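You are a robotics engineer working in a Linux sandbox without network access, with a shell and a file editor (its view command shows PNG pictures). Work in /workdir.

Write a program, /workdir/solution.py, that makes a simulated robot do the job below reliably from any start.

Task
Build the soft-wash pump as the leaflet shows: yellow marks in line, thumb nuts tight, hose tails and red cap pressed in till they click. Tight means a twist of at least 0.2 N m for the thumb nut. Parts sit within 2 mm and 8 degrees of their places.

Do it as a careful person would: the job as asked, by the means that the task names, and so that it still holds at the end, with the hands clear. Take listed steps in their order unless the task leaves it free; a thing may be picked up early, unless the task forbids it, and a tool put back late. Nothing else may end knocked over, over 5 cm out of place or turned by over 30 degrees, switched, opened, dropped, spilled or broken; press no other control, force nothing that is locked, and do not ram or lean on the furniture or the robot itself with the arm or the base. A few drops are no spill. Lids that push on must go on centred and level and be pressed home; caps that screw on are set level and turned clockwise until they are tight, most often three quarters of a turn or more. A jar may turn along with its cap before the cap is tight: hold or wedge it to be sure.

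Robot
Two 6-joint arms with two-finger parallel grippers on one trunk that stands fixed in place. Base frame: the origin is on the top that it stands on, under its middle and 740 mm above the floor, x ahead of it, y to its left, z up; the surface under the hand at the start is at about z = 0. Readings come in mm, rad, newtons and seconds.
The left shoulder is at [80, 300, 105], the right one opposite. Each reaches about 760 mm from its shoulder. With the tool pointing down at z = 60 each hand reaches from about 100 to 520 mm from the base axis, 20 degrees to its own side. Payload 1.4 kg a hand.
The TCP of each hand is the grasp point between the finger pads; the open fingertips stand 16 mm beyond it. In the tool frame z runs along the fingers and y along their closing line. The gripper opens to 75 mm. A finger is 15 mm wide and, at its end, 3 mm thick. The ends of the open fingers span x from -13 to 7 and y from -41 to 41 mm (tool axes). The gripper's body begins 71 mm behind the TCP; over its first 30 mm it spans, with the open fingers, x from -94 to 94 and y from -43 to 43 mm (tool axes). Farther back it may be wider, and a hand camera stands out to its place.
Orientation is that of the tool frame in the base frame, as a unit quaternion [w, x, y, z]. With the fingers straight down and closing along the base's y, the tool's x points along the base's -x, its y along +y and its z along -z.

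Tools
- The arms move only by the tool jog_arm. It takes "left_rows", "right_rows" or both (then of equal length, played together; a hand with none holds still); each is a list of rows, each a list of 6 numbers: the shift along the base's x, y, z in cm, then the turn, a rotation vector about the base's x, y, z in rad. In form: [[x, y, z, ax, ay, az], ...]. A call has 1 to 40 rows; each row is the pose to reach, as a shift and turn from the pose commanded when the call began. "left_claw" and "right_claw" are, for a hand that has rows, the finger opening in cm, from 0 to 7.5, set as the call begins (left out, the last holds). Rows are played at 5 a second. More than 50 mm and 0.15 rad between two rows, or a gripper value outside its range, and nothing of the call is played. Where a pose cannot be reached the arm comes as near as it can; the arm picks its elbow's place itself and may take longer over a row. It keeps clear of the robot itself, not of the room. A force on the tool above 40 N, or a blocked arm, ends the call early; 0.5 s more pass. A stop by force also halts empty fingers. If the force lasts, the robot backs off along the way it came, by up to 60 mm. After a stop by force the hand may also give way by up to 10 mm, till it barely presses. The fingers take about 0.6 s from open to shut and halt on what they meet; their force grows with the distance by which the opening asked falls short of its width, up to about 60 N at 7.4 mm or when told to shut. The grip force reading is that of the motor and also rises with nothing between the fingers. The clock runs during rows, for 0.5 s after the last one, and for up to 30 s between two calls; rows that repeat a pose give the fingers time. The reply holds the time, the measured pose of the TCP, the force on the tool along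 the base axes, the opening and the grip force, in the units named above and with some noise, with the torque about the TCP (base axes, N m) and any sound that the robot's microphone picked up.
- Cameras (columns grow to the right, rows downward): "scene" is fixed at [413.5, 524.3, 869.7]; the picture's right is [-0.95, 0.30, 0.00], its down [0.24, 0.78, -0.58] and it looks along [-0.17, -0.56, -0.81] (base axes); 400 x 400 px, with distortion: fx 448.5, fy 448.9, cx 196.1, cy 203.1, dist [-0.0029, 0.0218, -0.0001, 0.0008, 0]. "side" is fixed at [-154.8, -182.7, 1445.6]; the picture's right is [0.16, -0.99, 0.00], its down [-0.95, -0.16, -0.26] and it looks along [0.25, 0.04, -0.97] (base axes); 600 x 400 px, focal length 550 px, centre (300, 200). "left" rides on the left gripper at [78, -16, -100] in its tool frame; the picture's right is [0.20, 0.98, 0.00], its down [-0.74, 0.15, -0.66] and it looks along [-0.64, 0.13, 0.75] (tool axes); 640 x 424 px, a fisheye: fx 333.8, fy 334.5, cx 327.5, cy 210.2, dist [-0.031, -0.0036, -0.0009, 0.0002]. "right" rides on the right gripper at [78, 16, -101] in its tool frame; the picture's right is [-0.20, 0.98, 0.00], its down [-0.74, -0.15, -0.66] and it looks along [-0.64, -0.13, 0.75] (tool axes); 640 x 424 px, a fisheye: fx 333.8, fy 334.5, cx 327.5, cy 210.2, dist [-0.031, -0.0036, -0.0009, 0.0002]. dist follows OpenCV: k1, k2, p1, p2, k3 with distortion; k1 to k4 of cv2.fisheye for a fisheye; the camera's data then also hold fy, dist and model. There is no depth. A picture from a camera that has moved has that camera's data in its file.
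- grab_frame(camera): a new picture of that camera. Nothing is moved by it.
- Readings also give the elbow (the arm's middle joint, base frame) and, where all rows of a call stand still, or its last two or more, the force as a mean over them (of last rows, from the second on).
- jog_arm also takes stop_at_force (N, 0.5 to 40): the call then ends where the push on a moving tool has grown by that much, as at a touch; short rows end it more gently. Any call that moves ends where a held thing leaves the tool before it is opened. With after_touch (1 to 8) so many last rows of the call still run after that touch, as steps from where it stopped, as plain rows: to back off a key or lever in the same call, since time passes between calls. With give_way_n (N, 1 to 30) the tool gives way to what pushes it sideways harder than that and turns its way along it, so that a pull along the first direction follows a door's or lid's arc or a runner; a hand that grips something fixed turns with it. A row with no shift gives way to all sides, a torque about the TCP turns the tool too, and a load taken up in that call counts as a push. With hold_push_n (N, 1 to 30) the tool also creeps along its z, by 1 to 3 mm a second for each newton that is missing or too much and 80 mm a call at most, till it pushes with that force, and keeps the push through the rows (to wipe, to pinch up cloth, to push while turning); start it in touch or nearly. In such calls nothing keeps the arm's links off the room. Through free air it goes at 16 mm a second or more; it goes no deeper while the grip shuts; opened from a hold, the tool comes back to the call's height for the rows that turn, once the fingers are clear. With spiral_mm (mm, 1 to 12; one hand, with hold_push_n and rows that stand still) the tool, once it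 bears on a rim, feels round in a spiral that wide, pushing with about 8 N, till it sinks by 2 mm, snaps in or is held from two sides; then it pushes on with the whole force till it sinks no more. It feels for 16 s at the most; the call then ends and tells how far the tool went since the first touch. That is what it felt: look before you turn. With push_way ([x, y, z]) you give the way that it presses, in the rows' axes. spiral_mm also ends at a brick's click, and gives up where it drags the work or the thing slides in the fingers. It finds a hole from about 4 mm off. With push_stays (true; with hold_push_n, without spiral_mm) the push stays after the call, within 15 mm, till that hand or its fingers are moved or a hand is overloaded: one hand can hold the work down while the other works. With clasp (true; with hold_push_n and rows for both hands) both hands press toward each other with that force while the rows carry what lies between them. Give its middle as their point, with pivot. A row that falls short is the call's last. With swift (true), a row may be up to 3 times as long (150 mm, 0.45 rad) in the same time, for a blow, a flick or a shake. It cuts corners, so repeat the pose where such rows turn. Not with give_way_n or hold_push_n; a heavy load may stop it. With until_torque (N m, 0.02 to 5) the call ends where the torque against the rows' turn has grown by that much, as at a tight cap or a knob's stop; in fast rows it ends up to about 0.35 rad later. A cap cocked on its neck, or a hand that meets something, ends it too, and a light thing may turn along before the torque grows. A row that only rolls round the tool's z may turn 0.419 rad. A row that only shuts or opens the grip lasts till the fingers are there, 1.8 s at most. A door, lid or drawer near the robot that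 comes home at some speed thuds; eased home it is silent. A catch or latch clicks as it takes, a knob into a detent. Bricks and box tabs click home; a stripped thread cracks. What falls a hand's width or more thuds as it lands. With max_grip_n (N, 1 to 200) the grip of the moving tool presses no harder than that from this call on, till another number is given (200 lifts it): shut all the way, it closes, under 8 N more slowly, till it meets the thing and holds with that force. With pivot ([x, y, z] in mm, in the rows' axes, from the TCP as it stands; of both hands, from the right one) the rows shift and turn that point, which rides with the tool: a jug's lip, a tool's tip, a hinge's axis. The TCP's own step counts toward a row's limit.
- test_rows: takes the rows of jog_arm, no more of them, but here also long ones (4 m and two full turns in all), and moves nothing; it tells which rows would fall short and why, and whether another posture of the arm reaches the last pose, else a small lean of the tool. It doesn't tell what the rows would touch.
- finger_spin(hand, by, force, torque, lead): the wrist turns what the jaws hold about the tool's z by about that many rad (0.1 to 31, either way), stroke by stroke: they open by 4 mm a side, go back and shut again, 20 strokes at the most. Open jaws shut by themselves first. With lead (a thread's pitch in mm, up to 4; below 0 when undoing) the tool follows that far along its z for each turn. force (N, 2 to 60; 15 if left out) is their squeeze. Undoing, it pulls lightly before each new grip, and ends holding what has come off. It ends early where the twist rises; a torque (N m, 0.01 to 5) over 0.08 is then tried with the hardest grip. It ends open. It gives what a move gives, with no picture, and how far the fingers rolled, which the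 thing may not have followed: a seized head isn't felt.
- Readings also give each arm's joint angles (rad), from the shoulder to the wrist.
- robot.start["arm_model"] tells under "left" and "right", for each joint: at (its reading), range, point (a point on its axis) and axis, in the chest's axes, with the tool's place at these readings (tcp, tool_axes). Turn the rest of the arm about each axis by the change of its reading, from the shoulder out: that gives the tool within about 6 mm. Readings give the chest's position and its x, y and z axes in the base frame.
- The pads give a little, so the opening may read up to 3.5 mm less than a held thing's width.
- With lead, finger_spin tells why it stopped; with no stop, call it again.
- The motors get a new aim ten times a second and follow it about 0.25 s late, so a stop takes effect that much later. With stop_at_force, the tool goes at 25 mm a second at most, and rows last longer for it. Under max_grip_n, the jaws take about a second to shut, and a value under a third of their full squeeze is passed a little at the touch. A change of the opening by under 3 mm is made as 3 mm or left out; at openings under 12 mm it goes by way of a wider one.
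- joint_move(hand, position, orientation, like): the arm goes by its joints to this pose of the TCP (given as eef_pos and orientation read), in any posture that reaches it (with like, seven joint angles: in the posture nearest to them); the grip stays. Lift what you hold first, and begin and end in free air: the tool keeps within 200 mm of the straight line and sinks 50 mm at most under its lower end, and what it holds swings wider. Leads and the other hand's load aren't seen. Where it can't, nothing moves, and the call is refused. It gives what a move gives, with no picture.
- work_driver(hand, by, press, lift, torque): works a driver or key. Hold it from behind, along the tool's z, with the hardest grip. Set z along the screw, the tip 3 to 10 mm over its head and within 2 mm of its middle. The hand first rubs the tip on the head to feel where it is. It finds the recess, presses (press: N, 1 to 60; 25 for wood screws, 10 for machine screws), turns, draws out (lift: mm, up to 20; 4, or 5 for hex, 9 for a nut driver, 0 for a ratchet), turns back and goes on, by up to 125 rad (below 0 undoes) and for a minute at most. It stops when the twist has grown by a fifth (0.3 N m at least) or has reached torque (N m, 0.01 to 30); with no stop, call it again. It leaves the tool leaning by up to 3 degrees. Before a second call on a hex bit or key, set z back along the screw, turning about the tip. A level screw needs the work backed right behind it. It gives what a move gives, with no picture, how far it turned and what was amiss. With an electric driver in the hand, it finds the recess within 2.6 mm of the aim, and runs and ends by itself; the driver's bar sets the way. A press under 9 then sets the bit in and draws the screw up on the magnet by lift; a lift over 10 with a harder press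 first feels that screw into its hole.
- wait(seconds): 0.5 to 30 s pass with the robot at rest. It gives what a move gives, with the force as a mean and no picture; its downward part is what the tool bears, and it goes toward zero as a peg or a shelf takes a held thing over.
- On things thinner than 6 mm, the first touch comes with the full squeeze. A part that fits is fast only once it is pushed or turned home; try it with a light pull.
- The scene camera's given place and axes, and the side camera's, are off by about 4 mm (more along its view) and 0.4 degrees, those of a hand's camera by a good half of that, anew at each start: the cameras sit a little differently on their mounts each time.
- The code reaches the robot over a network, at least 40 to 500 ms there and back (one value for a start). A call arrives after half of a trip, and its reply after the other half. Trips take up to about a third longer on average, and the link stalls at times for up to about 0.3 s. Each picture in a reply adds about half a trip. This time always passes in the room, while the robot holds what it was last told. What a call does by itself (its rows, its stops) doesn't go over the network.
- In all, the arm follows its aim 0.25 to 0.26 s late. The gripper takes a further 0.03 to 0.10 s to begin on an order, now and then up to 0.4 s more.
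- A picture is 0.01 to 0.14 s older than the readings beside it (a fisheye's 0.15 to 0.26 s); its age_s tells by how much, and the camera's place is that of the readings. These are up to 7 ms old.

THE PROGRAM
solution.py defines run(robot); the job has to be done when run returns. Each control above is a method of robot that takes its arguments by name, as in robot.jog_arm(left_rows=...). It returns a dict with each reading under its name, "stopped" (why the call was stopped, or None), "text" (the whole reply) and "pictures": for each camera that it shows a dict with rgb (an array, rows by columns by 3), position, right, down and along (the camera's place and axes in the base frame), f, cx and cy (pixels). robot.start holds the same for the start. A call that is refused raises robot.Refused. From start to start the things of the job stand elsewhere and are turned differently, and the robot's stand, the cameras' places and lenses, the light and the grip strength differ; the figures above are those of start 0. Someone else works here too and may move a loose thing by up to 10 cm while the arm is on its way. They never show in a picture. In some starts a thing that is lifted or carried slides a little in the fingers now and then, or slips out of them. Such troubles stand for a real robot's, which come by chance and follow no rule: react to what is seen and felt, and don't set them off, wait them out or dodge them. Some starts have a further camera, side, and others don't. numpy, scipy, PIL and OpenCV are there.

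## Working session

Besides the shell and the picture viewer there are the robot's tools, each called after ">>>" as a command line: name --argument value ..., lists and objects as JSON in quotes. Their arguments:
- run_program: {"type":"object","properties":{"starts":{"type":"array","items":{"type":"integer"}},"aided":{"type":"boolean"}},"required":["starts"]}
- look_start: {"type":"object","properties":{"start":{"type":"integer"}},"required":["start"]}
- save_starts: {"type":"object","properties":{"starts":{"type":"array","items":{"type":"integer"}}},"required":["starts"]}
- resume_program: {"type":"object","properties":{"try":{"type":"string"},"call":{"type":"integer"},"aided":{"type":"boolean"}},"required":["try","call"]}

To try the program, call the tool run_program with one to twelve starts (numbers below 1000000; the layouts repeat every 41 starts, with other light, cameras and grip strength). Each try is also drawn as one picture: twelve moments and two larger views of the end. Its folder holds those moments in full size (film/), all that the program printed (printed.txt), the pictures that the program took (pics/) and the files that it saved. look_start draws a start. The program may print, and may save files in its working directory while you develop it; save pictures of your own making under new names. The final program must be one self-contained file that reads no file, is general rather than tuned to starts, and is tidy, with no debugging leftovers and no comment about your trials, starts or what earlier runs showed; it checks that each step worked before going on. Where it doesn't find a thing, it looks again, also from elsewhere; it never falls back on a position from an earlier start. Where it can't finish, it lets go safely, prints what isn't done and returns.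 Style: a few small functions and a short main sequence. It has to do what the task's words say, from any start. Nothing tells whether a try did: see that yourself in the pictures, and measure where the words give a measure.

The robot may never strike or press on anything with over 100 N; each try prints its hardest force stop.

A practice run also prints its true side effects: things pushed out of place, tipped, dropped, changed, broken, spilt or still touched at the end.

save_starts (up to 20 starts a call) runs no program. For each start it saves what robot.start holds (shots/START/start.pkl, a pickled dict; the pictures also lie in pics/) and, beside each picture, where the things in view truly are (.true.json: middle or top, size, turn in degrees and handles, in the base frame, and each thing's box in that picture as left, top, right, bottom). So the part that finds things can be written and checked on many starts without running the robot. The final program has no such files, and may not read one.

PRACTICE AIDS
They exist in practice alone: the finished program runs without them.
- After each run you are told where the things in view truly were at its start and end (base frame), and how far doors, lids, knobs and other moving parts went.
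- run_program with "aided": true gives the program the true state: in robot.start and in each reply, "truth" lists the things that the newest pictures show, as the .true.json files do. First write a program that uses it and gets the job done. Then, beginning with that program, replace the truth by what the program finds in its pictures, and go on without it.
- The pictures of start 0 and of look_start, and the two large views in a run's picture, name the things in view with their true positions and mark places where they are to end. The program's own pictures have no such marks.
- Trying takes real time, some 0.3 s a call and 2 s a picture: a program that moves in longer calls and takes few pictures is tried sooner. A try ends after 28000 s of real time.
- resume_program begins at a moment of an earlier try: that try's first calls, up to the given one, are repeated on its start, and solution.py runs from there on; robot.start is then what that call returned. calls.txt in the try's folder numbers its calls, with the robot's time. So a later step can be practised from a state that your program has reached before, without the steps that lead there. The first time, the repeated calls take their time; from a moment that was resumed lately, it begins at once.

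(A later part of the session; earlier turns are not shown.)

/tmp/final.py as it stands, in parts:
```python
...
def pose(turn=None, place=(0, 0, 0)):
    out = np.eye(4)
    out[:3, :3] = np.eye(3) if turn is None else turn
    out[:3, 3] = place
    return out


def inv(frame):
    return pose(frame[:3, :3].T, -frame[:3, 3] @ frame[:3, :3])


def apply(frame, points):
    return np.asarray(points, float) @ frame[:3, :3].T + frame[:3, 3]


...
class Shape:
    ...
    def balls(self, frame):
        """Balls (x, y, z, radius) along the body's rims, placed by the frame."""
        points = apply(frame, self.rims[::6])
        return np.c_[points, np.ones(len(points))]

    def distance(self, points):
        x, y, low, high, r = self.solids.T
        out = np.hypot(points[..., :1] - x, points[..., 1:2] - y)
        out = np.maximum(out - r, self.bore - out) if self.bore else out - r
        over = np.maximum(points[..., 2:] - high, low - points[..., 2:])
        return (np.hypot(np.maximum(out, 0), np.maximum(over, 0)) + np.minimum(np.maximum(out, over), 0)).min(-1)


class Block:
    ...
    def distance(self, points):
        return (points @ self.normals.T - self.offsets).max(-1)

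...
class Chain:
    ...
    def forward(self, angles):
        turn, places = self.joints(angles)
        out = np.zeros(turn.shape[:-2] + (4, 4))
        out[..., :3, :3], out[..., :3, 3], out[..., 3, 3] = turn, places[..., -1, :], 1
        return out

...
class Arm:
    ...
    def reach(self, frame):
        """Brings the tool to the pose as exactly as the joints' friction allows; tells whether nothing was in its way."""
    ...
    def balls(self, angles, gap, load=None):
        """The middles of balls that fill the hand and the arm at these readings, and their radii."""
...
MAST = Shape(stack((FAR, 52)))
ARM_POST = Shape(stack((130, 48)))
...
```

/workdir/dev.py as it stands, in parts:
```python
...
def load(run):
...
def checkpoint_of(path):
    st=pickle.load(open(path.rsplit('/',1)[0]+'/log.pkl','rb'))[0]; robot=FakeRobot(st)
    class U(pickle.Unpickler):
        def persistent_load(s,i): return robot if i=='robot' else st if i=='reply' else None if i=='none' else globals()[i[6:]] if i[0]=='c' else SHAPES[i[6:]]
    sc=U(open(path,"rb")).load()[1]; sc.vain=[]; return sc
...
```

>>> run_program --starts '[326,327,328,329,330,332,333,334,335,336,337,340]'

```text
start 326: the program ran to its end; ended at 3304 s after 1162 calls; force stops 0; side effects: none; picture: runs/045_start326/film.png
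truly, at the start (base frame, mm): cam bearing middle [477.0, 136.0, 6.0], turned 112.0 degrees; drive housing middle [199.0, 248.0, 10.0], turned -178.0 degrees; diaphragm plate middle [215.0, 468.0, 8.0], turned -32.0 degrees; diaphragm piston middle [460.0, 194.0, 8.0], turned 77.0 degrees; inlet valve middle [312.0, 95.0, 8.0], turned 75.0 degrees; diaphragm piston middle [280.0, 318.0, 8.0], turned 120.0 degrees; inlet valve middle [612.0, -80.0, 8.0], turned -102.0 degrees; diaphragm piston middle [223.0, -201.0, 8.0], turned 14.0 degrees; inlet valve middle [487.0, -42.0, 8.0], turned -75.0 degrees; valve plate middle [432.0, 367.0, 15.0], turned -41.0 degrees; outlet valve middle [465.0, 8.0, 8.0], turned -169.0 degrees; pump cover middle [481.0, 536.0, 22.0], turned 9.0 degrees; thumb nut middle [226.0, -136.0, 13.0], turned -108.0 degrees; thumb nut middle [253.0, 103.0, 13.0], turned 76.0 degrees; thumb nut middle [151.0, 72.0, 13.0], turned -129.0 degrees; hose tail middle [201.0, 3.0, 8.0], turned -16.0 degrees
truly, at the end (base frame, mm): cam bearing middle [355.0, 185.0, 108.0], turned 142.0 degrees; drive housing middle [354.0, 186.0, 112.0], turned 149.0 degrees; diaphragm plate middle [355.0, 186.0, 130.0], turned -91.0 degrees; inlet valve middle [366.0, 164.0, 148.0], turned 3.0 degrees; diaphragm piston middle [366.0, 164.0, 127.0], turned 82.0 degrees; inlet valve middle [330.0, 187.0, 148.0], turned -103.0 degrees; diaphragm piston middle [367.0, 208.0, 127.0], turned 142.0 degrees; inlet valve middle [367.0, 207.0, 148.0], turned -3.0 degrees; valve plate middle [355.0, 186.0, 141.0], turned -91.0 degrees; outlet valve middle [354.0, 186.0, 158.0], turned -150.0 degrees; pump cover middle [355.0, 186.0, 168.0], turned -91.0 degrees; thumb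 nut middle [334.0, 223.0, 180.0], turned 53.0 degrees; thumb nut middle [398.0, 184.0, 180.0], turned 95.0 degrees; thumb nut middle [333.0, 148.0, 180.0], turned 148.0 degrees; hose tail middle [372.0, 153.0, 186.0], turned -104.0 degrees; hose tail middle [374.0, 217.0, 186.0], turned 8.0 degrees
Trying again: the inlet is not where it was
Trying again: the tail lies otherwise than was thought
The pump is built.

start 327: the program ran to its end; ended at 2873 s after 1131 calls; force stops 0; side effects: none; picture: runs/045_start327/film.png
truly, at the start (base frame, mm): cam bearing middle [199.0, -23.0, 6.0], turned 73.0 degrees; drive housing middle [215.0, 349.0, 10.0], turned -169.0 degrees; diaphragm plate middle [378.0, 529.0, 8.0], turned -5.0 degrees; diaphragm piston middle [261.0, 127.0, 8.0], turned 23.0 degrees; inlet valve middle [428.0, -189.0, 8.0], turned 55.0 degrees; diaphragm piston middle [452.0, -149.0, 8.0], turned 68.0 degrees; inlet valve middle [442.0, 103.0, 8.0], turned -12.0 degrees; diaphragm piston middle [489.0, 157.0, 8.0], turned -117.0 degrees; inlet valve middle [403.0, 95.0, 8.0], turned 75.0 degrees; valve plate middle [419.0, 337.0, 15.0], turned 175.0 degrees; outlet valve middle [186.0, 96.0, 8.0], turned 42.0 degrees; pump cover middle [583.0, 504.0, 22.0], turned -92.0 degrees; thumb nut middle [75.0, 87.0, 13.0], turned 138.0 degrees; thumb nut middle [128.0, -16.0, 13.0], turned -157.0 degrees; thumb nut middle [211.0, 216.0, 13.0], turned 111.0 degrees; hose tail middle [520.0, -82.0, 8.0], turned 172.0 degrees
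truly, at the end (base frame, mm): cam bearing middle [355.0, 185.0, 108.0], turned 75.0 degrees; drive housing middle [355.0, 185.0, 112.0], turned -91.0 degrees; diaphragm plate middle [354.0, 186.0, 130.0], turned -91.0 degrees; diaphragm piston middle [329.0, 187.0, 127.0], turned 32.0 degrees; inlet valve middle [329.0, 187.0, 148.0], turned -35.0 degrees; diaphragm piston middle [366.0, 164.0, 127.0], turned -72.0 degrees; inlet valve middle [366.0, 164.0, 148.0], turned 23.0 degrees; valve plate middle [354.0, 186.0, 141.0], turned 149.0 degrees; outlet valve middle [354.0, 186.0, 158.0], turned 80.0 degrees; pump cover middle [355.0, 186.0, 168.0], turned -91.0 degrees; thumb nut middle [398.0, 184.0, 180.0], turned 100.0 degrees; thumb nut middle [334.0, 223.0, 180.0], turned 82.0 degrees; thumb nut middle [333.0, 148.0, 180.0], turned 79.0 degrees; hose tail middle [374.0, 217.0, 186.0], turned 106.0 degrees; hose tail middle [373.0, 153.0, 186.0], turned -105.0 degrees; pressure cap middle [355.0, 186.0, 194.0], turned 47.0 degrees
The pump is built.

start 328: the program ran to its end; ended at 2214 s after 881 calls; force stops 0; side effects: none; picture: runs/045_start328/film.png
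truly, at the start (base frame, mm): cam bearing middle [169.0, -188.0, 6.0], turned 81.0 degrees; drive housing middle [132.0, -71.0, 10.0], turned -18.0 degrees; diaphragm plate middle [184.0, 131.0, 8.0], turned -32.0 degrees; diaphragm piston middle [439.0, -160.0, 8.0], turned -177.0 degrees; inlet valve middle [90.0, -172.0, 8.0], turned -23.0 degrees; diaphragm piston middle [249.0, -56.0, 8.0], turned -21.0 degrees; inlet valve middle [205.0, -330.0, 8.0], turned 149.0 degrees; diaphragm piston middle [297.0, -492.0, 8.0], turned 52.0 degrees; inlet valve middle [218.0, -169.0, 8.0], turned 17.0 degrees; valve plate middle [419.0, 39.0, 15.0], turned -80.0 degrees; outlet valve middle [290.0, 22.0, 8.0], turned 2.0 degrees; pump cover middle [357.0, 222.0, 22.0], turned 23.0 degrees; thumb nut middle [385.0, -214.0, 13.0], turned -133.0 degrees; thumb nut middle [114.0, -223.0, 13.0], turned 93.0 degrees; thumb nut middle [303.0, -468.0, 13.0], turned -104.0 degrees; hose tail middle [530.0, -379.0, 8.0], turned 0.0 degrees
truly, at the end (base frame, mm): cam bearing middle [355.0, -115.0, 108.0], turned 92.0 degrees; drive housing middle [354.0, -115.0, 112.0], turned -91.0 degrees; diaphragm plate middle [354.0, -115.0, 130.0], turned -91.0 degrees; valve plate middle [354.0, -115.0, 141.0], turned -91.0 degrees; outlet valve middle [354.0, -115.0, 158.0], turned -30.0 degrees; pump cover middle [355.0, -115.0, 168.0], turned -92.0 degrees; thumb nut middle [398.0, -116.0, 180.0], turned 150.0 degrees; thumb nut middle [114.0, -223.0, 13.0], turned 93.0 degrees; thumb nut middle [334.0, -77.0, 180.0], turned -54.0 degrees; hose tail middle [530.0, -379.0, 8.0], turned 0.0 degrees; hose tail middle [189.0, -391.0, 8.0], turned 30.0 degrees; pressure cap middle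 [225.0, -268.0, 12.0], turned 15.0 degrees; pump motor middle [355.0, -115.0, 90.0], turned -91.0 degrees
Trying again: the right arm found no free way
Trying again: the right arm found no free way
Trying again: the left arm found no free way
Trying again: the right arm found no free way
Trying again: the right arm found no free way
Trying again: the right arm found no free way
Trying again: the right arm found no free way
Trying again: the right arm found no free way
Trying again: the left arm found no free way
Stopped, as a step failed too often. Not done: nut, cap, tail, tail

start 329: the program ran to its end; ended at 2954 s after 1226 calls; force stops 0; side effects: none; picture: runs/045_start329/film.png
truly, at the start (base frame, mm): cam bearing middle [179.0, -392.0, 6.0], turned 105.0 degrees; drive housing middle [186.0, -170.0, 10.0], turned 59.0 degrees; diaphragm plate middle [162.0, 4.0, 8.0], turned 24.0 degrees; diaphragm piston middle [445.0, -261.0, 8.0], turned -123.0 degrees; inlet valve middle [247.0, -514.0, 8.0], turned 147.0 degrees; diaphragm piston middle [484.0, -247.0, 8.0], turned -161.0 degrees; inlet valve middle [348.0, -555.0, 8.0], turned 116.0 degrees; diaphragm piston middle [481.0, -471.0, 8.0], turned 136.0 degrees; inlet valve middle [483.0, -303.0, 8.0], turned -160.0 degrees; valve plate middle [378.0, -47.0, 15.0], turned -85.0 degrees; outlet valve middle [197.0, -301.0, 8.0], turned -145.0 degrees; pump cover middle [513.0, 192.0, 22.0], turned -58.0 degrees; thumb nut middle [541.0, -476.0, 13.0], turned -109.0 degrees; thumb nut middle [105.0, -449.0, 13.0], turned 34.0 degrees; thumb nut middle [491.0, -562.0, 13.0], turned -87.0 degrees; hose tail middle [549.0, -566.0, 8.0], turned 41.0 degrees
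truly, at the end (base frame, mm): cam bearing middle [355.0, -215.0, 108.0], turned -107.0 degrees; drive housing middle [355.0, -215.0, 112.0], turned 29.0 degrees; diaphragm plate middle [354.0, -215.0, 130.0], turned -91.0 degrees; diaphragm piston middle [367.0, -194.0, 127.0], turned -161.0 degrees; inlet valve middle [367.0, -193.0, 148.0], turned -132.0 degrees; diaphragm piston middle [329.0, -214.0, 127.0], turned 178.0 degrees; inlet valve middle [329.0, -214.0, 148.0], turned 170.0 degrees; diaphragm piston middle [366.0, -236.0, 127.0], turned -176.0 degrees; inlet valve middle [366.0, -236.0, 148.0], turned 155.0 degrees; valve plate middle [354.0, -215.0, 141.0], turned -91.0 degrees; outlet valve middle [354.0, -215.0, 158.0], turned -77.0 degrees; pump cover middle [354.0, -215.0, 168.0], turned -91.0 degrees; thumb nut middle [333.0, -252.0, 180.0], turned -169.0 degrees; thumb nut middle [398.0, -216.0, 180.0], turned 122.0 degrees; thumb nut middle [334.0, -177.0, 180.0], turned 89.0 degrees; hose tail middle [373.0, -183.0, 186.0], turned 121.0 degrees
Trying again: the tail was missed
Trying again: the tail lies otherwise than was thought
The pump is built.

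start 330: the program ran to its end; ended at 3016 s after 1217 calls; force stops 0; side effects: none; picture: runs/045_start330/film.png
truly, at the start (base frame, mm): cam bearing middle [422.0, -403.0, 6.0], turned 145.0 degrees; drive housing middle [115.0, 104.0, 10.0], turned -78.0 degrees; diaphragm plate middle [200.0, 284.0, 8.0], turned -1.0 degrees; diaphragm piston middle [175.0, -310.0, 8.0], turned 103.0 degrees; inlet valve middle [250.0, -124.0, 8.0], turned -9.0 degrees; diaphragm piston middle [176.0, -23.0, 8.0], turned -99.0 degrees; inlet valve middle [135.0, -62.0, 8.0], turned 176.0 degrees; diaphragm piston middle [179.0, -153.0, 8.0], turned 41.0 degrees; inlet valve middle [273.0, -82.0, 8.0], turned -128.0 degrees; valve plate middle [394.0, 148.0, 15.0], turned -77.0 degrees; outlet valve middle [484.0, -56.0, 8.0], turned -59.0 degrees; pump cover middle [482.0, 331.0, 22.0], turned -15.0 degrees; thumb nut middle [264.0, 80.0, 13.0], turned 63.0 degrees; thumb nut middle [237.0, -10.0, 13.0], turned -153.0 degrees; thumb nut middle [487.0, -326.0, 13.0], turned 133.0 degrees; hose tail middle [441.0, -1.0, 8.0], turned 4.0 degrees
truly, at the end (base frame, mm): cam bearing middle [355.0, -15.0, 108.0], turned -156.0 degrees; drive housing middle [355.0, -14.0, 112.0], turned 29.0 degrees; diaphragm plate middle [355.0, -14.0, 130.0], turned -91.0 degrees; diaphragm piston middle [368.0, 8.0, 127.0], turned 51.0 degrees; inlet valve middle [367.0, 8.0, 148.0], turned 1.0 degrees; diaphragm piston middle [330.0, -13.0, 127.0], turned -140.0 degrees; inlet valve middle [330.0, -13.0, 148.0], turned -113.0 degrees; diaphragm piston middle [367.0, -35.0, 127.0], turned 67.0 degrees; inlet valve middle [367.0, -36.0, 148.0], turned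 -137.0 degrees; valve plate middle [355.0, -14.0, 141.0], turned -91.0 degrees; outlet valve middle [354.0, -14.0, 158.0], turned -44.0 degrees; pump cover middle [355.0, -14.0, 168.0], turned -91.0 degrees; thumb nut middle [333.0, -52.0, 180.0], turned 2.0 degrees; thumb nut middle [334.0, 23.0, 180.0], turned 32.0 degrees; thumb nut middle [398.0, -16.0, 180.0], turned 167.0 degrees; hose tail middle [374.0, 17.0, 186.0], turned 143.0 degrees
Trying again: the nut is not where it was
Trying again: the tail is not where it was
The pump is built.

start 332: the program ran to its end; ended at 2875 s after 1086 calls; force stops 0; side effects: none; picture: runs/045_start332/film.png
truly, at the start (base frame, mm): cam bearing middle [243.0, 98.0, 6.0], turned -16.0 degrees; drive housing middle [197.0, 423.0, 10.0], turned 74.0 degrees; diaphragm plate middle [375.0, 534.0, 8.0], turned 111.0 degrees; diaphragm piston middle [472.0, 50.0, 8.0], turned -144.0 degrees; inlet valve middle [306.0, 92.0, 8.0], turned 155.0 degrees; diaphragm piston middle [143.0, 223.0, 8.0], turned 22.0 degrees; inlet valve middle [228.0, -142.0, 8.0], turned 132.0 degrees; diaphragm piston middle [252.0, 272.0, 8.0], turned 180.0 degrees; inlet valve middle [183.0, 83.0, 8.0], turned 35.0 degrees; valve plate middle [360.0, 381.0, 15.0], turned -103.0 degrees; outlet valve middle [343.0, -183.0, 8.0], turned -44.0 degrees; pump cover middle [601.0, 462.0, 22.0], turned 92.0 degrees; thumb nut middle [497.0, -125.0, 13.0], turned -162.0 degrees; thumb nut middle [166.0, 173.0, 13.0], turned 41.0 degrees; thumb nut middle [102.0, 115.0, 13.0], turned -70.0 degrees; hose tail middle [465.0, 116.0, 8.0], turned -128.0 degrees
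truly, at the end (base frame, mm): cam bearing middle [355.0, 185.0, 108.0], turned -7.0 degrees; drive housing middle [354.0, 185.0, 112.0], turned -91.0 degrees; diaphragm plate middle [354.0, 186.0, 130.0], turned 29.0 degrees; diaphragm piston middle [367.0, 208.0, 127.0], turned -20.0 degrees; diaphragm piston middle [329.0, 187.0, 127.0], turned 146.0 degrees; valve plate middle [355.0, 186.0, 141.0], turned -91.0 degrees; pump cover middle [355.0, 186.0, 168.0], turned -91.0 degrees; thumb nut middle [398.0, 184.0, 180.0], turned -170.0 degrees; thumb nut middle [333.0, 148.0, 180.0], turned 86.0 degrees; thumb nut middle [334.0, 223.0, 180.0], turned 150.0 degrees; hose tail middle [374.0, 217.0, 186.0], turned 146.0 degrees; hose tail middle [373.0, 153.0, 186.0], turned -116.0 degrees; pressure cap middle [355.0, 186.0, 194.0], turned -87.0 degrees; pump motor middle [355.0, 185.0, 90.0], turned -91.0 degrees
The pump is built.

start 333: the program ran to its end; ended at 2903 s after 1156 calls; force stops 0; side effects: none; picture: runs/045_start333/film.png
truly, at the start (base frame, mm): cam bearing middle [221.0, -8.0, 6.0], turned 92.0 degrees; drive housing middle [285.0, 235.0, 10.0], turned -90.0 degrees; diaphragm plate middle [190.0, 390.0, 8.0], turned 172.0 degrees; diaphragm piston middle [116.0, 96.0, 8.0], turned -68.0 degrees; inlet valve middle [204.0, 168.0, 8.0], turned -78.0 degrees; diaphragm piston middle [505.0, -186.0, 8.0], turned -31.0 degrees; inlet valve middle [217.0, 133.0, 8.0], turned -156.0 degrees; diaphragm piston middle [230.0, 50.0, 8.0], turned 29.0 degrees; inlet valve middle [93.0, -119.0, 8.0], turned -111.0 degrees; valve plate middle [419.0, 266.0, 15.0], turned 111.0 degrees; outlet valve middle [164.0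, 120.0, 8.0], turned 6.0 degrees; pump cover middle [551.0, 428.0, 22.0], turned -147.0 degrees; thumb nut middle [221.0, -66.0, 13.0], turned 113.0 degrees; thumb nut middle [466.0, -254.0, 13.0], turned 108.0 degrees; thumb nut middle [190.0, -136.0, 13.0], turned 61.0 degrees; hose tail middle [257.0, -263.0, 8.0], turned 86.0 degrees
truly, at the end (base frame, mm): cam bearing middle [355.0, 85.0, 108.0], turned 90.0 degrees; drive housing middle [355.0, 86.0, 112.0], turned -91.0 degrees; diaphragm plate middle [355.0, 86.0, 130.0], turned 149.0 degrees; diaphragm piston middle [368.0, 108.0, 127.0], turned -111.0 degrees; inlet valve middle [330.0, 87.0, 148.0], turned -80.0 degrees; inlet valve middle [366.0, 64.0, 148.0], turned -144.0 degrees; diaphragm piston middle [367.0, 64.0, 127.0], turned 28.0 degrees; inlet valve middle [367.0, 107.0, 148.0], turned -111.0 degrees; valve plate middle [355.0, 85.0, 141.0], turned 29.0 degrees; outlet valve middle [354.0, 86.0, 158.0], turned 3.0 degrees; pump cover middle [355.0, 86.0, 168.0], turned -91.0 degrees; thumb nut middle [334.0, 123.0, 180.0], turned 180.0 degrees; thumb nut middle [333.0, 48.0, 180.0], turned 163.0 degrees; thumb nut middle [398.0, 84.0, 180.0], turned 50.0 degrees; hose tail middle [373.0, 53.0, 186.0], turned -102.0 degrees; hose tail middle [374.0, 117.0, 186.0], turned 101.0 degrees
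Trying again: the cover is not where it was
The pump is built.

start 334: the program ran to its end; ended at 3049 s after 1161 calls; force stops 0; side effects: none; picture: runs/045_start334/film.png
truly, at the start (base frame, mm): cam bearing middle [241.0, -65.0, 6.0], turned -178.0 degrees; drive housing middle [216.0, 208.0, 10.0], turned 64.0 degrees; diaphragm plate middle [315.0, 478.0, 8.0], turned -119.0 degrees; diaphragm piston middle [186.0, 81.0, 8.0], turned 135.0 degrees; inlet valve middle [347.0, 231.0, 8.0], turned -5.0 degrees; diaphragm piston middle [293.0, -3.0, 8.0], turned 51.0 degrees; inlet valve middle [490.0, -31.0, 8.0], turned 160.0 degrees; diaphragm piston middle [251.0, -278.0, 8.0], turned 54.0 degrees; inlet valve middle [466.0, 86.0, 8.0], turned 8.0 degrees; valve plate middle [431.0, 247.0, 15.0], turned -96.0 degrees; outlet valve middle [257.0, 98.0, 8.0], turned 25.0 degrees; pump cover middle [505.0, 392.0, 22.0], turned -114.0 degrees; thumb nut middle [163.0, -209.0, 13.0], turned 166.0 degrees; thumb nut middle [456.0, -142.0, 13.0], turned -116.0 degrees; thumb nut middle [576.0, -204.0, 13.0], turned -177.0 degrees; hose tail middle [165.0, -69.0, 8.0], turned 118.0 degrees
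truly, at the end (base frame, mm): cam bearing middle [355.0, 85.0, 108.0], turned -179.0 degrees; drive housing middle [355.0, 86.0, 112.0], turned 29.0 degrees; diaphragm plate middle [355.0, 86.0, 130.0], turned 149.0 degrees; diaphragm piston middle [367.0, 108.0, 127.0], turned 115.0 degrees; inlet valve middle [368.0, 108.0, 148.0], turned -3.0 degrees; diaphragm piston middle [330.0, 87.0, 127.0], turned 39.0 degrees; inlet valve middle [366.0, 64.0, 148.0], turned 139.0 degrees; inlet valve middle [330.0, 87.0, 148.0], turned 68.0 degrees; valve plate middle [355.0, 86.0, 141.0], turned -91.0 degrees; outlet valve middle [354.0, 86.0, 158.0], turned 3.0 degrees; pump cover middle [355.0, 86.0, 168.0], turned -91.0 degrees; thumb nut middle [398.0, 84.0, 180.0], turned 170.0 degrees; thumb nut middle [333.0, 48.0, 180.0], turned 97.0 degrees; thumb nut middle [334.0, 123.0, 180.0], turned 14.0 degrees; hose tail middle [374.0, 117.0, 186.0], turned 104.0 degrees; hose tail middle [372.0, 53.0, 186.0], turned -130.0 degrees
The pump is built.

start 335: the program ran to its end; ended at 2773 s after 1109 calls; force stops 0; side effects: none; picture: runs/045_start335/film.png
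truly, at the start (base frame, mm): cam bearing middle [179.0, 158.0, 6.0], turned -94.0 degrees; drive housing middle [271.0, 217.0, 10.0], turned -85.0 degrees; diaphragm plate middle [205.0, 391.0, 8.0], turned -50.0 degrees; diaphragm piston middle [186.0, -186.0, 8.0], turned 56.0 degrees; inlet valve middle [141.0, 109.0, 8.0], turned 170.0 degrees; diaphragm piston middle [232.0, 109.0, 8.0], turned 12.0 degrees; inlet valve middle [219.0, -246.0, 8.0], turned -153.0 degrees; diaphragm piston middle [361.0, -281.0, 8.0], turned 177.0 degrees; inlet valve middle [264.0, 41.0, 8.0], turned -115.0 degrees; valve plate middle [407.0, 217.0, 15.0], turned -93.0 degrees; outlet valve middle [250.0, -16.0, 8.0], turned -112.0 degrees; pump cover middle [408.0, 409.0, 22.0], turned 10.0 degrees; thumb nut middle [528.0, -137.0, 13.0], turned -11.0 degrees; thumb nut middle [532.0, -187.0, 13.0], turned -100.0 degrees; thumb nut middle [223.0, -88.0, 13.0], turned 12.0 degrees; hose tail middle [124.0, -86.0, 8.0], turned 1.0 degrees
truly, at the end (base frame, mm): cam bearing middle [355.0, 85.0, 108.0], turned -114.0 degrees; drive housing middle [355.0, 85.0, 112.0], turned -91.0 degrees; diaphragm plate middle [355.0, 86.0, 130.0], turned -91.0 degrees; diaphragm piston middle [368.0, 108.0, 127.0], turned 94.0 degrees; inlet valve middle [366.0, 64.0, 148.0], turned 175.0 degrees; diaphragm piston middle [367.0, 64.0, 127.0], turned 17.0 degrees; inlet valve middle [367.0, 107.0, 148.0], turned -78.0 degrees; diaphragm piston middle [330.0, 87.0, 127.0], turned -158.0 degrees; inlet valve middle [329.0, 87.0, 148.0], turned -69.0 degrees; valve plate middle [354.0, 86.0, 141.0], turned -91.0 degrees; outlet valve middle [355.0, 86.0, 158.0], turned -94.0 degrees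; pump cover middle [355.0, 85.0, 168.0], turned -91.0 degrees; thumb nut middle [398.0, 84.0, 180.0], turned -132.0 degrees; thumb nut middle [334.0, 123.0, 180.0], turned 168.0 degrees; thumb nut middle [333.0, 48.0, 180.0], turned 115.0 degrees; hose tail middle [373.0, 52.0, 186.0], turned -110.0 degrees
The pump is built.

start 336: the program ran to its end; ended at 2957 s after 1133 calls; force stops 0; side effects: none; picture: runs/045_start336/film.png
truly, at the start (base frame, mm): cam bearing middle [260.0, 139.0, 6.0], turned 173.0 degrees; drive housing middle [135.0, 112.0, 10.0], turned 171.0 degrees; diaphragm plate middle [272.0, 331.0, 8.0], turned 18.0 degrees; diaphragm piston middle [188.0, -24.0, 8.0], turned 101.0 degrees; inlet valve middle [459.0, -376.0, 8.0], turned 157.0 degrees; diaphragm piston middle [488.0, -58.0, 8.0], turned -86.0 degrees; inlet valve middle [341.0, 144.0, 8.0], turned 63.0 degrees; diaphragm piston middle [493.0, -97.0, 8.0], turned -53.0 degrees; inlet valve middle [477.0, -290.0, 8.0], turned 168.0 degrees; valve plate middle [439.0, 152.0, 15.0], turned -101.0 degrees; outlet valve middle [219.0, -102.0, 8.0], turned 65.0 degrees; pump cover middle [472.0, 368.0, 22.0], turned -104.0 degrees; thumb nut middle [460.0, -151.0, 13.0], turned -17.0 degrees; thumb nut middle [289.0, -371.0, 13.0], turned -163.0 degrees; thumb nut middle [525.0, -353.0, 13.0], turned 57.0 degrees; hose tail middle [188.0, -296.0, 8.0], turned -133.0 degrees
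truly, at the end (base frame, mm): cam bearing middle [355.0, -15.0, 108.0], turned 125.0 degrees; drive housing middle [355.0, -14.0, 112.0], turned -91.0 degrees; diaphragm plate middle [355.0, -14.0, 130.0], turned -91.0 degrees; diaphragm piston middle [368.0, 8.0, 127.0], turned 79.0 degrees; inlet valve middle [367.0, 8.0, 148.0], turned 49.0 degrees; inlet valve middle [329.0, -13.0, 148.0], turned -165.0 degrees; valve plate middle [354.0, -14.0, 141.0], turned -91.0 degrees; outlet valve middle [354.0, -14.0, 158.0], turned 53.0 degrees; pump cover middle [355.0, -14.0, 168.0], turned -91.0 degrees; thumb nut middle [333.0, -52.0, 180.0], turned 90.0 degrees; thumb nut middle [398.0, -16.0, 180.0], turned 177.0 degrees; thumb nut middle [334.0, 23.0, 180.0], turned 166.0 degrees; hose tail middle [373.0, -47.0, 186.0], turned -102.0 degrees; hose tail middle [374.0, 17.0, 186.0], turned 46.0 degrees; pressure cap middle [355.0, -15.0, 195.0], turned 59.0 degrees
Trying again: the bearing is not where it was
The pump is built.

start 337: the program ran to its end; ended at 2857 s after 1156 calls; force stops 0; side effects: none; picture: runs/045_start337/film.png
truly, at the start (base frame, mm): cam bearing middle [188.0, 198.0, 6.0], turned -88.0 degrees; drive housing middle [248.0, 329.0, 10.0], turned 158.0 degrees; diaphragm plate middle [258.0, 479.0, 8.0], turned 102.0 degrees; diaphragm piston middle [228.0, 73.0, 8.0], turned -76.0 degrees; inlet valve middle [279.0, 85.0, 8.0], turned 40.0 degrees; diaphragm piston middle [463.0, 98.0, 8.0], turned 142.0 degrees; inlet valve middle [210.0, -136.0, 8.0], turned -152.0 degrees; diaphragm piston middle [343.0, -182.0, 8.0], turned 148.0 degrees; inlet valve middle [194.0, 19.0, 8.0], turned 160.0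 degrees; valve plate middle [429.0, 349.0, 15.0], turned -140.0 degrees; outlet valve middle [256.0, -26.0, 8.0], turned 86.0 degrees; pump cover middle [446.0, 518.0, 22.0], turned -54.0 degrees; thumb nut middle [472.0, 162.0, 13.0], turned 46.0 degrees; thumb nut middle [246.0, -92.0, 13.0], turned -179.0 degrees; thumb nut middle [100.0, 74.0, 13.0], turned 161.0 degrees; hose tail middle [539.0, -110.0, 8.0], turned 146.0 degrees
truly, at the end (base frame, mm): cam bearing middle [355.0, 185.0, 108.0], turned -108.0 degrees; drive housing middle [355.0, 186.0, 112.0], turned -91.0 degrees; diaphragm plate middle [355.0, 186.0, 130.0], turned 29.0 degrees; diaphragm piston middle [329.0, 187.0, 127.0], turned -48.0 degrees; inlet valve middle [329.0, 187.0, 148.0], turned 55.0 degrees; diaphragm piston middle [366.0, 164.0, 127.0], turned 121.0 degrees; inlet valve middle [366.0, 164.0, 148.0], turned -115.0 degrees; inlet valve middle [367.0, 208.0, 148.0], turned -112.0 degrees; valve plate middle [354.0, 186.0, 141.0], turned 149.0 degrees; pump cover middle [354.0, 186.0, 168.0], turned -91.0 degrees; thumb nut middle [398.0, 184.0, 180.0], turned 57.0 degrees; thumb nut middle [333.0, 148.0, 180.0], turned -179.0 degrees; thumb nut middle [334.0, 223.0, 180.0], turned -168.0 degrees; hose tail middle [372.0, 153.0, 186.0], turned -52.0 degrees; hose tail middle [374.0, 217.0, 186.0], turned 141.0 degrees; pressure cap middle [354.0, 186.0, 194.0], turned -173.0 degrees
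Trying again: the piston is not where it was
The pump is built.

start 340: the program ran to its end; ended at 2980 s after 1283 calls; force stops 0; side effects: none; picture: runs/045_start340/film.png
truly, at the start (base frame, mm): cam bearing middle [435.0, -180.0, 6.0], turned 10.0 degrees; drive housing middle [227.0, 269.0, 10.0], turned -14.0 degrees; diaphragm plate middle [265.0, 496.0, 8.0], turned 119.0 degrees; diaphragm piston middle [173.0, -33.0, 8.0], turned -58.0 degrees; inlet valve middle [462.0, 176.0, 8.0], turned 174.0 degrees; diaphragm piston middle [506.0, -130.0, 8.0], turned -139.0 degrees; inlet valve middle [487.0, -81.0, 8.0], turned 58.0 degrees; diaphragm piston middle [180.0, -150.0, 8.0], turned 15.0 degrees; inlet valve middle [229.0, -89.0, 8.0], turned -45.0 degrees; valve plate middle [412.0, 346.0, 15.0], turned -85.0 degrees; outlet valve middle [247.0, 179.0, 8.0], turned 91.0 degrees; pump cover middle [493.0, 500.0, 22.0], turned -66.0 degrees; thumb nut middle [539.0, -84.0, 13.0], turned 160.0 degrees; thumb nut middle [464.0, 243.0, 13.0], turned 8.0 degrees; thumb nut middle [217.0, 130.0, 13.0], turned 34.0 degrees; hose tail middle [365.0, 42.0, 25.0], turned -81.0 degrees
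truly, at the end (base frame, mm): drive housing middle [355.0, 186.0, 112.0], turned 30.0 degrees; diaphragm plate middle [355.0, 186.0, 130.0], turned 30.0 degrees; diaphragm piston middle [367.0, 208.0, 127.0], turned -18.0 degrees; inlet valve middle [367.0, 208.0, 148.0], turned -72.0 degrees; diaphragm piston middle [330.0, 186.0, 127.0], turned -120.0 degrees; inlet valve middle [367.0, 164.0, 148.0], turned 76.0 degrees; diaphragm piston middle [367.0, 165.0, 127.0], turned 74.0 degrees; inlet valve middle [329.0, 186.0, 148.0], turned 15.0 degrees; valve plate middle [354.0, 186.0, 141.0], turned -90.0 degrees; outlet valve middle [354.0, 186.0, 158.0], turned 150.0 degrees; pump cover middle [354.0, 185.0, 168.0], turned -90.0 degrees; thumb nut middle [398.0, 185.0, 180.0], turned -180.0 degrees; thumb nut middle [333.0, 148.0, 180.0], turned 86.0 degrees; thumb nut middle [333.0, 222.0, 180.0], turned 98.0 degrees; hose tail middle [373.0, 217.0, 186.0], turned -68.0 degrees; hose tail middle [373.0, 153.0, 186.0], turned -61.0 degrees
Trying again: the bearing is not where it was
Trying again: the tail is not where it was
Trying again: the tail lies otherwise than was thought
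Trying again: the tail lies otherwise than was thought
The pump is built.
```

```bash
cd /workdir; awk '/CHECKPOINT 14/{f=1} f' runs/045_start328/notes.txt | sed 's/  */ /g' | cut -c1-230 | head -60; grep -n "TROUBLE" runs/045_start328/notes.txt
```

```text
c812 CHECKPOINT 14
c812 RESCUE left 12.00 -3.03 [-1.5 -0.3 -0.9 3.1 13. ]
c812 RESCUE left 25.30 3.46 [-1.3 -0.5 -0.9 23.1 13. ]
c812 RESCUE left 32.00 7.91 [-1.2 -0.5 -0.9 16.1 12.8]
c812 RESCUE right 12.00 -3.01 [ 1.9 0.2 -0.3 4.7 12.8]
c812 RESCUE right 25.30 -2.59 [ 1.7 0.4 -0. 23.3 12.7]
c812 RESCUE right 32.00 -3.14 [ 0. 0. 0.3 15.5 12.8]
c812 PLAN nut right [ 100.5 -226.6 12.7] None
c815 ! right hand out of reach, approached as far as the arm can: row 25 (row 25: the arm would meet the robot's body; short by 4.0 mm and 0.017 rad)
c816 ! right hand out of reach, approached as far as the arm can: row 3 (row 3: the arm would meet the robot's body; short by 4.0 mm and 0.017 rad)
c817 ! right hand out of reach, approached as far as the arm can: row 3 (row 3: the arm would meet the robot's body; short by 5.0 mm and 0.017 rad)
c818 ! right hand out of reach, approached as far as the arm can: row 2 (row 2: the arm would meet the robot's body; short by 4.0 mm and 0.0 rad)
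c818 TROUBLE the right arm found no free way
c820 RESCUE left 12.00 -3.02 [-1.4 -0.3 -0.9 3.9 12.3]
c820 RESCUE left 25.30 4.26 [-1.4 -0.5 -0.9 23.3 11.8]
c820 RESCUE left 32.00 7.79 [-1.2 -0.5 -0.9 15.7 12.9]
c820 RESCUE right 12.00 -3.01 [ 1.9 0.2 -0.3 6.1 12.2]
c820 RESCUE right 25.30 -2.61 [ 1.7 0.4 -0. 23.4 12.4]
c820 RESCUE right 32.00 -1.14 [-0.2 -0.4 -0.1 15.3 12.7]
c820 PLAN nut left [ 100.5 -226.6 12.7] None
c824 ! left hand out of reach, approached as far as the arm can: row 35 (row 35: the arm would meet the robot's body; short by 4.0 mm and 0.0 rad)
c825 ! left hand out of reach, approached as far as the arm can: row 4 (row 4: the arm would meet the robot's body; short by 4.0 mm and 0.0 rad)
c826 ! left hand out of reach, approached as far as the arm can: row 2 (row 2: the arm would meet the robot's body; short by 4.0 mm and 0.0 rad)
c827 ! left hand out of reach, approached as far as the arm can: row 2 (row 2: the arm would meet the robot's body; short by 4.0 mm and 0.0 rad)
c827 TROUBLE the left arm found no free way
c829 RESCUE left 12.00 -1.48 [-1.7 -0.5 -0.9 3.1 12.9]
c829 RESCUE left 25.30 5.95 [-1.3 -0.5 -0.9 23. 12. ]
c829 RESCUE left 32.00 8.97 [ 0.5 -0.4 0.6 15.2 12.9]
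c829 RESCUE right 12.00 -3.01 [ 1.8 0.3 -0.4 4.3 11.5]
c829 RESCUE right 25.30 -2.55 [ 1.7 0.4 0. 23.1 12.7]
c829 RESCUE right 32.00 -1.84 [-0.3 -0.3 0.2 16.2 12.9]
c829 PLAN nut right [ 100.5 -226.6 12.7] None
c833 ! right hand out of reach, approached as far as the arm can: row 27 (row 27: the arm would meet the robot's body; short by 6.0 mm and 0.0 rad)
c834 ! right hand out of reach, approached as far as the arm can: row 8 (row 8: the arm would meet the robot's body; short by 14.0 mm and 0.017 rad)
c835 ! right hand out of reach, approached as far as the arm can: row 8 (row 8: the arm would meet the robot's body; short by 9.0 mm and 0.0 rad)
c836 ! right hand out of reach, approached as far as the arm can: row 1 (row 1: the arm would meet the robot's body; short by 3.0 mm and 0.0 rad)
c836 TROUBLE the right arm found no free way
c838 RESCUE left 12.00 -1.28 [-1. -0.4 -0.6 3.4 12.8]
c838 RESCUE left 25.30 5.75 [-1.4 -0.5 -0.9 23. 13. ]
c838 RESCUE left 32.00 10.12 [-2. -0.1 -0.9 15.2 13. ]
c838 RESCUE right 12.00 -2.03 [ 2. 0.1 0.1 4.6 12.7]
c838 RESCUE right 25.30 -1.80 [ 1.7 0.4 0.1 24.7 12.9]
c838 RESCUE right 32.00 -1.90 [-0.4 -0.3 0.5 16.5 12.8]
c838 PLAN nut right [ 100.5 -226.6 12.7] None
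c841 ! right hand out of reach, approached as far as the arm can: row 11 (row 11: the arm would meet the robot's body; short by 9.0 mm and 0.0 rad)
c842 ! right hand out of reach, approached as far as the arm can: row 8 (row 8: the arm would meet the robot's body; short by 15.0 mm and 0.017 rad)
c843 ! right hand out of reach, approached as far as the arm can: row 8 (row 8: the arm would meet the robot's body; short by 12.0 mm and 0.017 rad)
c844 ! right hand out of reach, approached as far as the arm can: row 1 (row 1: the arm would meet the robot's body; short by 5.0 mm and 0.0 rad)
c844 TROUBLE the right arm found no free way
c846 RESCUE left 12.00 -1.18 [-1. -0.4 -0.7 3.8 12.7]
c846 RESCUE left 25.30 5.40 [-1.4 -0.5 -1. 23.6 12.7]
c846 RESCUE left 32.00 9.57 [ 0.5 -0.4 0.6 15.2 12.5]
c846 RESCUE right 12.00 -1.56 [ 1.6 0.5 0. 7.9 12.7]
c846 RESCUE right 25.30 -1.41 [ 1.6 0.4 0.1 25. 12.9]
c846 RESCUE right 32.00 -2.19 [-0.3 -0.2 0.5 16.2 11.5]
c846 PLAN nut right [ 100.5 -226.6 12.7] None
c849 ! right hand out of reach, approached as far as the arm can: row 36 (row 36: the arm would meet the robot's body; short by 14.0 mm and 0.035 rad)
c850 ! right hand out of reach, approached as far as the arm can: row 1 (row 1: the arm would meet the robot's body; short by 6.0 mm and 0.017 rad)
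c851 ! right hand out of reach, approached as far as the arm can: row 1 (row 1: the arm would meet the robot's body; short by 5.0 mm and 0.017 rad)
c852 ! right hand out of reach, approached as far as the arm can: row 1 (row 1: the arm would meet the robot's body; short by 7.0 mm and 0.017 rad)
479:c628 TROUBLE the right arm found no free way
613:c818 TROUBLE the right arm found no free way
625:c827 TROUBLE the left arm found no free way
637:c836 TROUBLE the right arm found no free way
649:c844 TROUBLE the right arm found no free way
661:c852 TROUBLE the right arm found no free way
673:c860 TROUBLE the right arm found no free way
685:c868 TROUBLE the right arm found no free way
697:c878 TROUBLE the left arm found no free way
```

View /workdir/runs/045_start328/film.png

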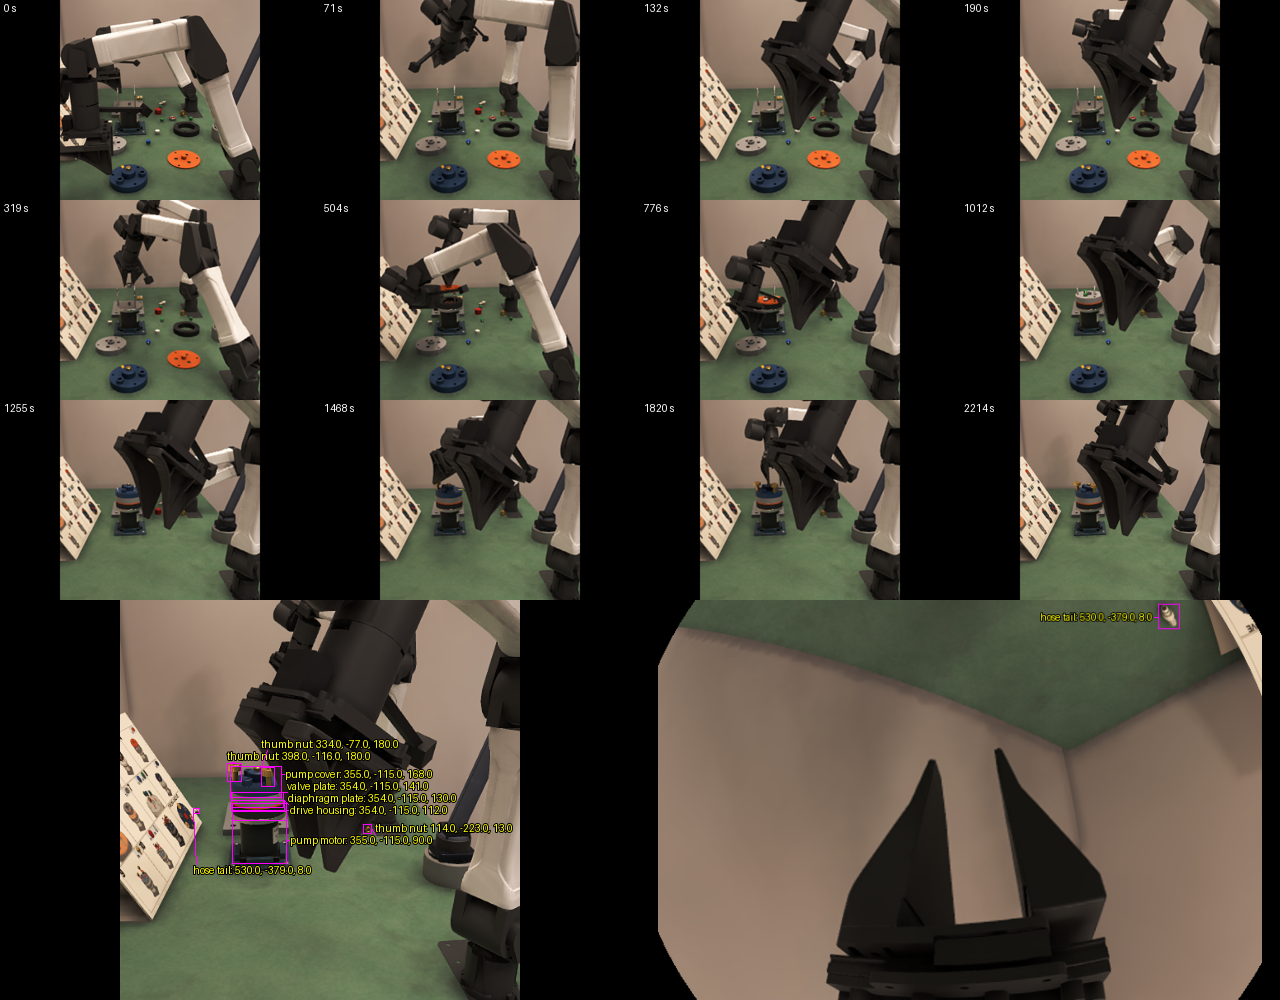

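```bash
cd /workdir && for r in $(ls -d runs/*_start{0,41,82,123,164,287,328} 2>/dev/null | tail -6); do echo $r; grep -E "PLAN nut" $r/notes.txt 2>/dev/null | sed 's/  */ /g' | cut -c1-90 | awk '!s[$4 $5 $6 $7]++' | head -5; done; cat > q43.py <<'E'
from dev import *
import re
for d in sorted(glob.glob('runs/04[1-5]_start*')):
    cs=[int(m.group(1)) for m in re.finditer(r'c(\d+) +! \w+ hand out of reach.*would meet the robot',open(d+'/notes.txt').read())]
    if not cs: continue
    M=pickle.load(open(d+'/log.pkl','rb'))[2]; sc=checkpoint_of(d+'/cp_0.pkl'); last=-9
    for m in M:
        if m['c'] in cs:
            if m['c']-last>3:
                arm=sc.arms[m['h']=='right']; e=arm.errors; arm.errors=e*0
                p,r=arm.balls(m['q'],m['gap']); arm.errors=e; out=[]
                for nm,sh,fr in [('mast',MAST,np.eye(4))]+[('post'+a.name[0],ARM_POST,pose(None,a.chain.base)) for a in sc.arms]:
                    g=sh.distance(apply(inv(fr),p))-r; k=g.argmin()
                    if g[k]<70: out.append('%s %.0f r%.0f z%.0f'%(nm,g[k],r[k],p[k,2]))
                print(d[5:],m['c'],m['h'][0],arm.chain.forward(m['q'])[:3,3].round(),out)
            last=m['c']
print(sc.arms[1].chain.base)
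E
python3 q43.py
```

```text
runs/032_start123
runs/034_start123
runs/035_start123
runs/036_start164
c587 PLAN nut right [ 102.4 -226.4 12.8] None
c597 PLAN nut right [ 285.9 -478.8 12.8] None
c687 PLAN nut right [ 377.3 -226.9 12.8] None
c792 PLAN nut left [ 102.4 -226.4 12.8] None
c820 PLAN nut left [225. 0. 16.] [290.4 270.1 12.8]
runs/041_start287
c654 PLAN nut right [ 106. -226.6 12.7] None
c691 PLAN nut right [ 377.3 -222.8 12.7] None
c782 PLAN nut right [ 287.9 -476.8 12.7] None
c885 PLAN nut left [225. 0. 12.7] None
runs/045_start328
c620 PLAN nut right [ 100.5 -226.6 12.7] None
c632 PLAN nut right [ 374.3 -224.6 12.7] None
c723 PLAN nut right [ 283.2 -477.2 12.7] None
c820 PLAN nut left [ 100.5 -226.6 12.7] None
041_start287 671 r [ 114. -218.   35.] ['postr 28 r2 z74']
041_start295 948 r [ 192. -294.   67.] ['postr 19 r12 z141']Traceback (most recent call last):
  File "/workdir/q43.py", line 4, in <module>
    cs=[int(m.group(1)) for m in re.finditer(r'c(\d+) +! \w+ hand out of reach.*would meet the robot',open(d+'/notes.txt').read())]
                                                                                                      ~~~~^^^^^^^^^^^^^^^^
FileNotFoundError: [Errno 2] No such file or directory: 'runs/042_start290/notes.txt'
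```

```bash
cd /workdir && sed -i "s/glob.glob('runs\/04\[1-5\]_start\*')/glob.glob('runs\/04[01345]_start*')+glob.glob('runs\/03[6-9]_start*')/" q43.py && sed -i "s/    cs=\[int/    if not glob.glob(d+'\/notes.txt') or not glob.glob(d+'\/cp_0.pkl'): continue\n    cs=[int/" q43.py && python3 q43.py; grep -h -E "INSPECT nut|PLAN nut|gap|TROUBLE" runs/041_start287/notes.txt | sed -n '/PLAN nut/,$p' | head -12 | cut -c1-120
```

```text
036_start164 592 r [  99. -185.   73.] ['mast 32 r50 z267', 'postr 56 r2 z66']
036_start164 781 r [ 114. -220.   75.] ['postr 22 r2 z112']
036_start164 788 r [ 109. -204.   75.] ['postr 14 r21 z143']
036_start164 797 l [ 123. -199.   62.] ['mast 35 r44 z270', 'postr 50 r2 z60']
036_start172 984 r [ 192. -295.   63.] ['postr 19 r12 z138']
036_start179 814 r [ 179. -318.   61.] ['postr 20 r12 z121']
038_start229 1043 l [61. 15. 65.] ['mast -8 r2 z56']
039_start234 799 r [ 116. -122.   65.] ['mast 24 r44 z179', 'postr 38 r12 z85']
039_start242 235 l [143. 354.  23.] ['postl 29 r2 z14']
040_start268 471 r [ 37. -54.  69.] ['mast -7 r2 z61']
040_start278 442 r [ 61. -82.  25.] ['mast 16 r12 z127', 'postr 40 r21 z40']
041_start287 671 r [ 114. -218.   35.] ['postr 28 r2 z74']
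041_start295 948 r [ 192. -294.   67.] ['postr 19 r12 z141']
043_start311 999 l [64. 17. 63.] ['mast -7 r2 z56']
044_start319 545 r [ 63. -79.  28.] ['mast 14 r2 z133', 'postr 41 r21 z43']
044_start324 245 l [143. 353.  23.] ['postl 29 r2 z14']
045_start328 625 r [ 101. -185.   72.] ['mast 38 r12 z116', 'postr 56 r2 z65']
045_start328 815 r [ 116. -216.   65.] ['postr 27 r2 z103']
045_start328 824 l [ 120. -200.   75.] ['mast 30 r44 z278', 'postr 47 r2 z73']
045_start328 833 r [ 110. -202.   75.] ['postr 15 r21 z141']
045_start328 841 r [  94. -195.   76.] ['mast 38 r44 z235', 'postr 40 r2 z133']
045_start328 849 r [ 128. -221.   63.] ['postr 26 r2 z57']
045_start328 857 r [ 107. -202.   70.] ['postr 36 r21 z175']
045_start328 865 r [ 121. -213.   69.] ['postr 19 r12 z139']
045_start328 875 l [ 116. -202.   77.] ['mast 27 r21 z120', 'postr 43 r2 z74']
[  60.  -300.1    0. ]
c654 PLAN nut right [ 106.  -226.6   12.7] None
c662 #172 INSPECT nut nut [-4.5  1.   0.7] 0.86 0.71 0.92
c670 gap 31.20 32.00 60.20 0.73
c675 TROUBLE the right arm found no free way
c680 TROUBLE the right arm found no free way
c691 PLAN nut right [ 377.3 -222.8   12.7] None
c696 #176 INSPECT nut nut [-2.7  0.1 -0.8] 1.23 0.63 0.86
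c706 gap 24.70 25.60 60.00 1.12
c782 PLAN nut right [ 287.9 -476.8   12.7] None
c787 #188 INSPECT nut nut [-1.9  1.3 -0.4] 0.61 0.69 0.93
c795 gap 24.40 25.60 59.80 1.65
c885 PLAN nut left [225.    0.   12.7] None
```

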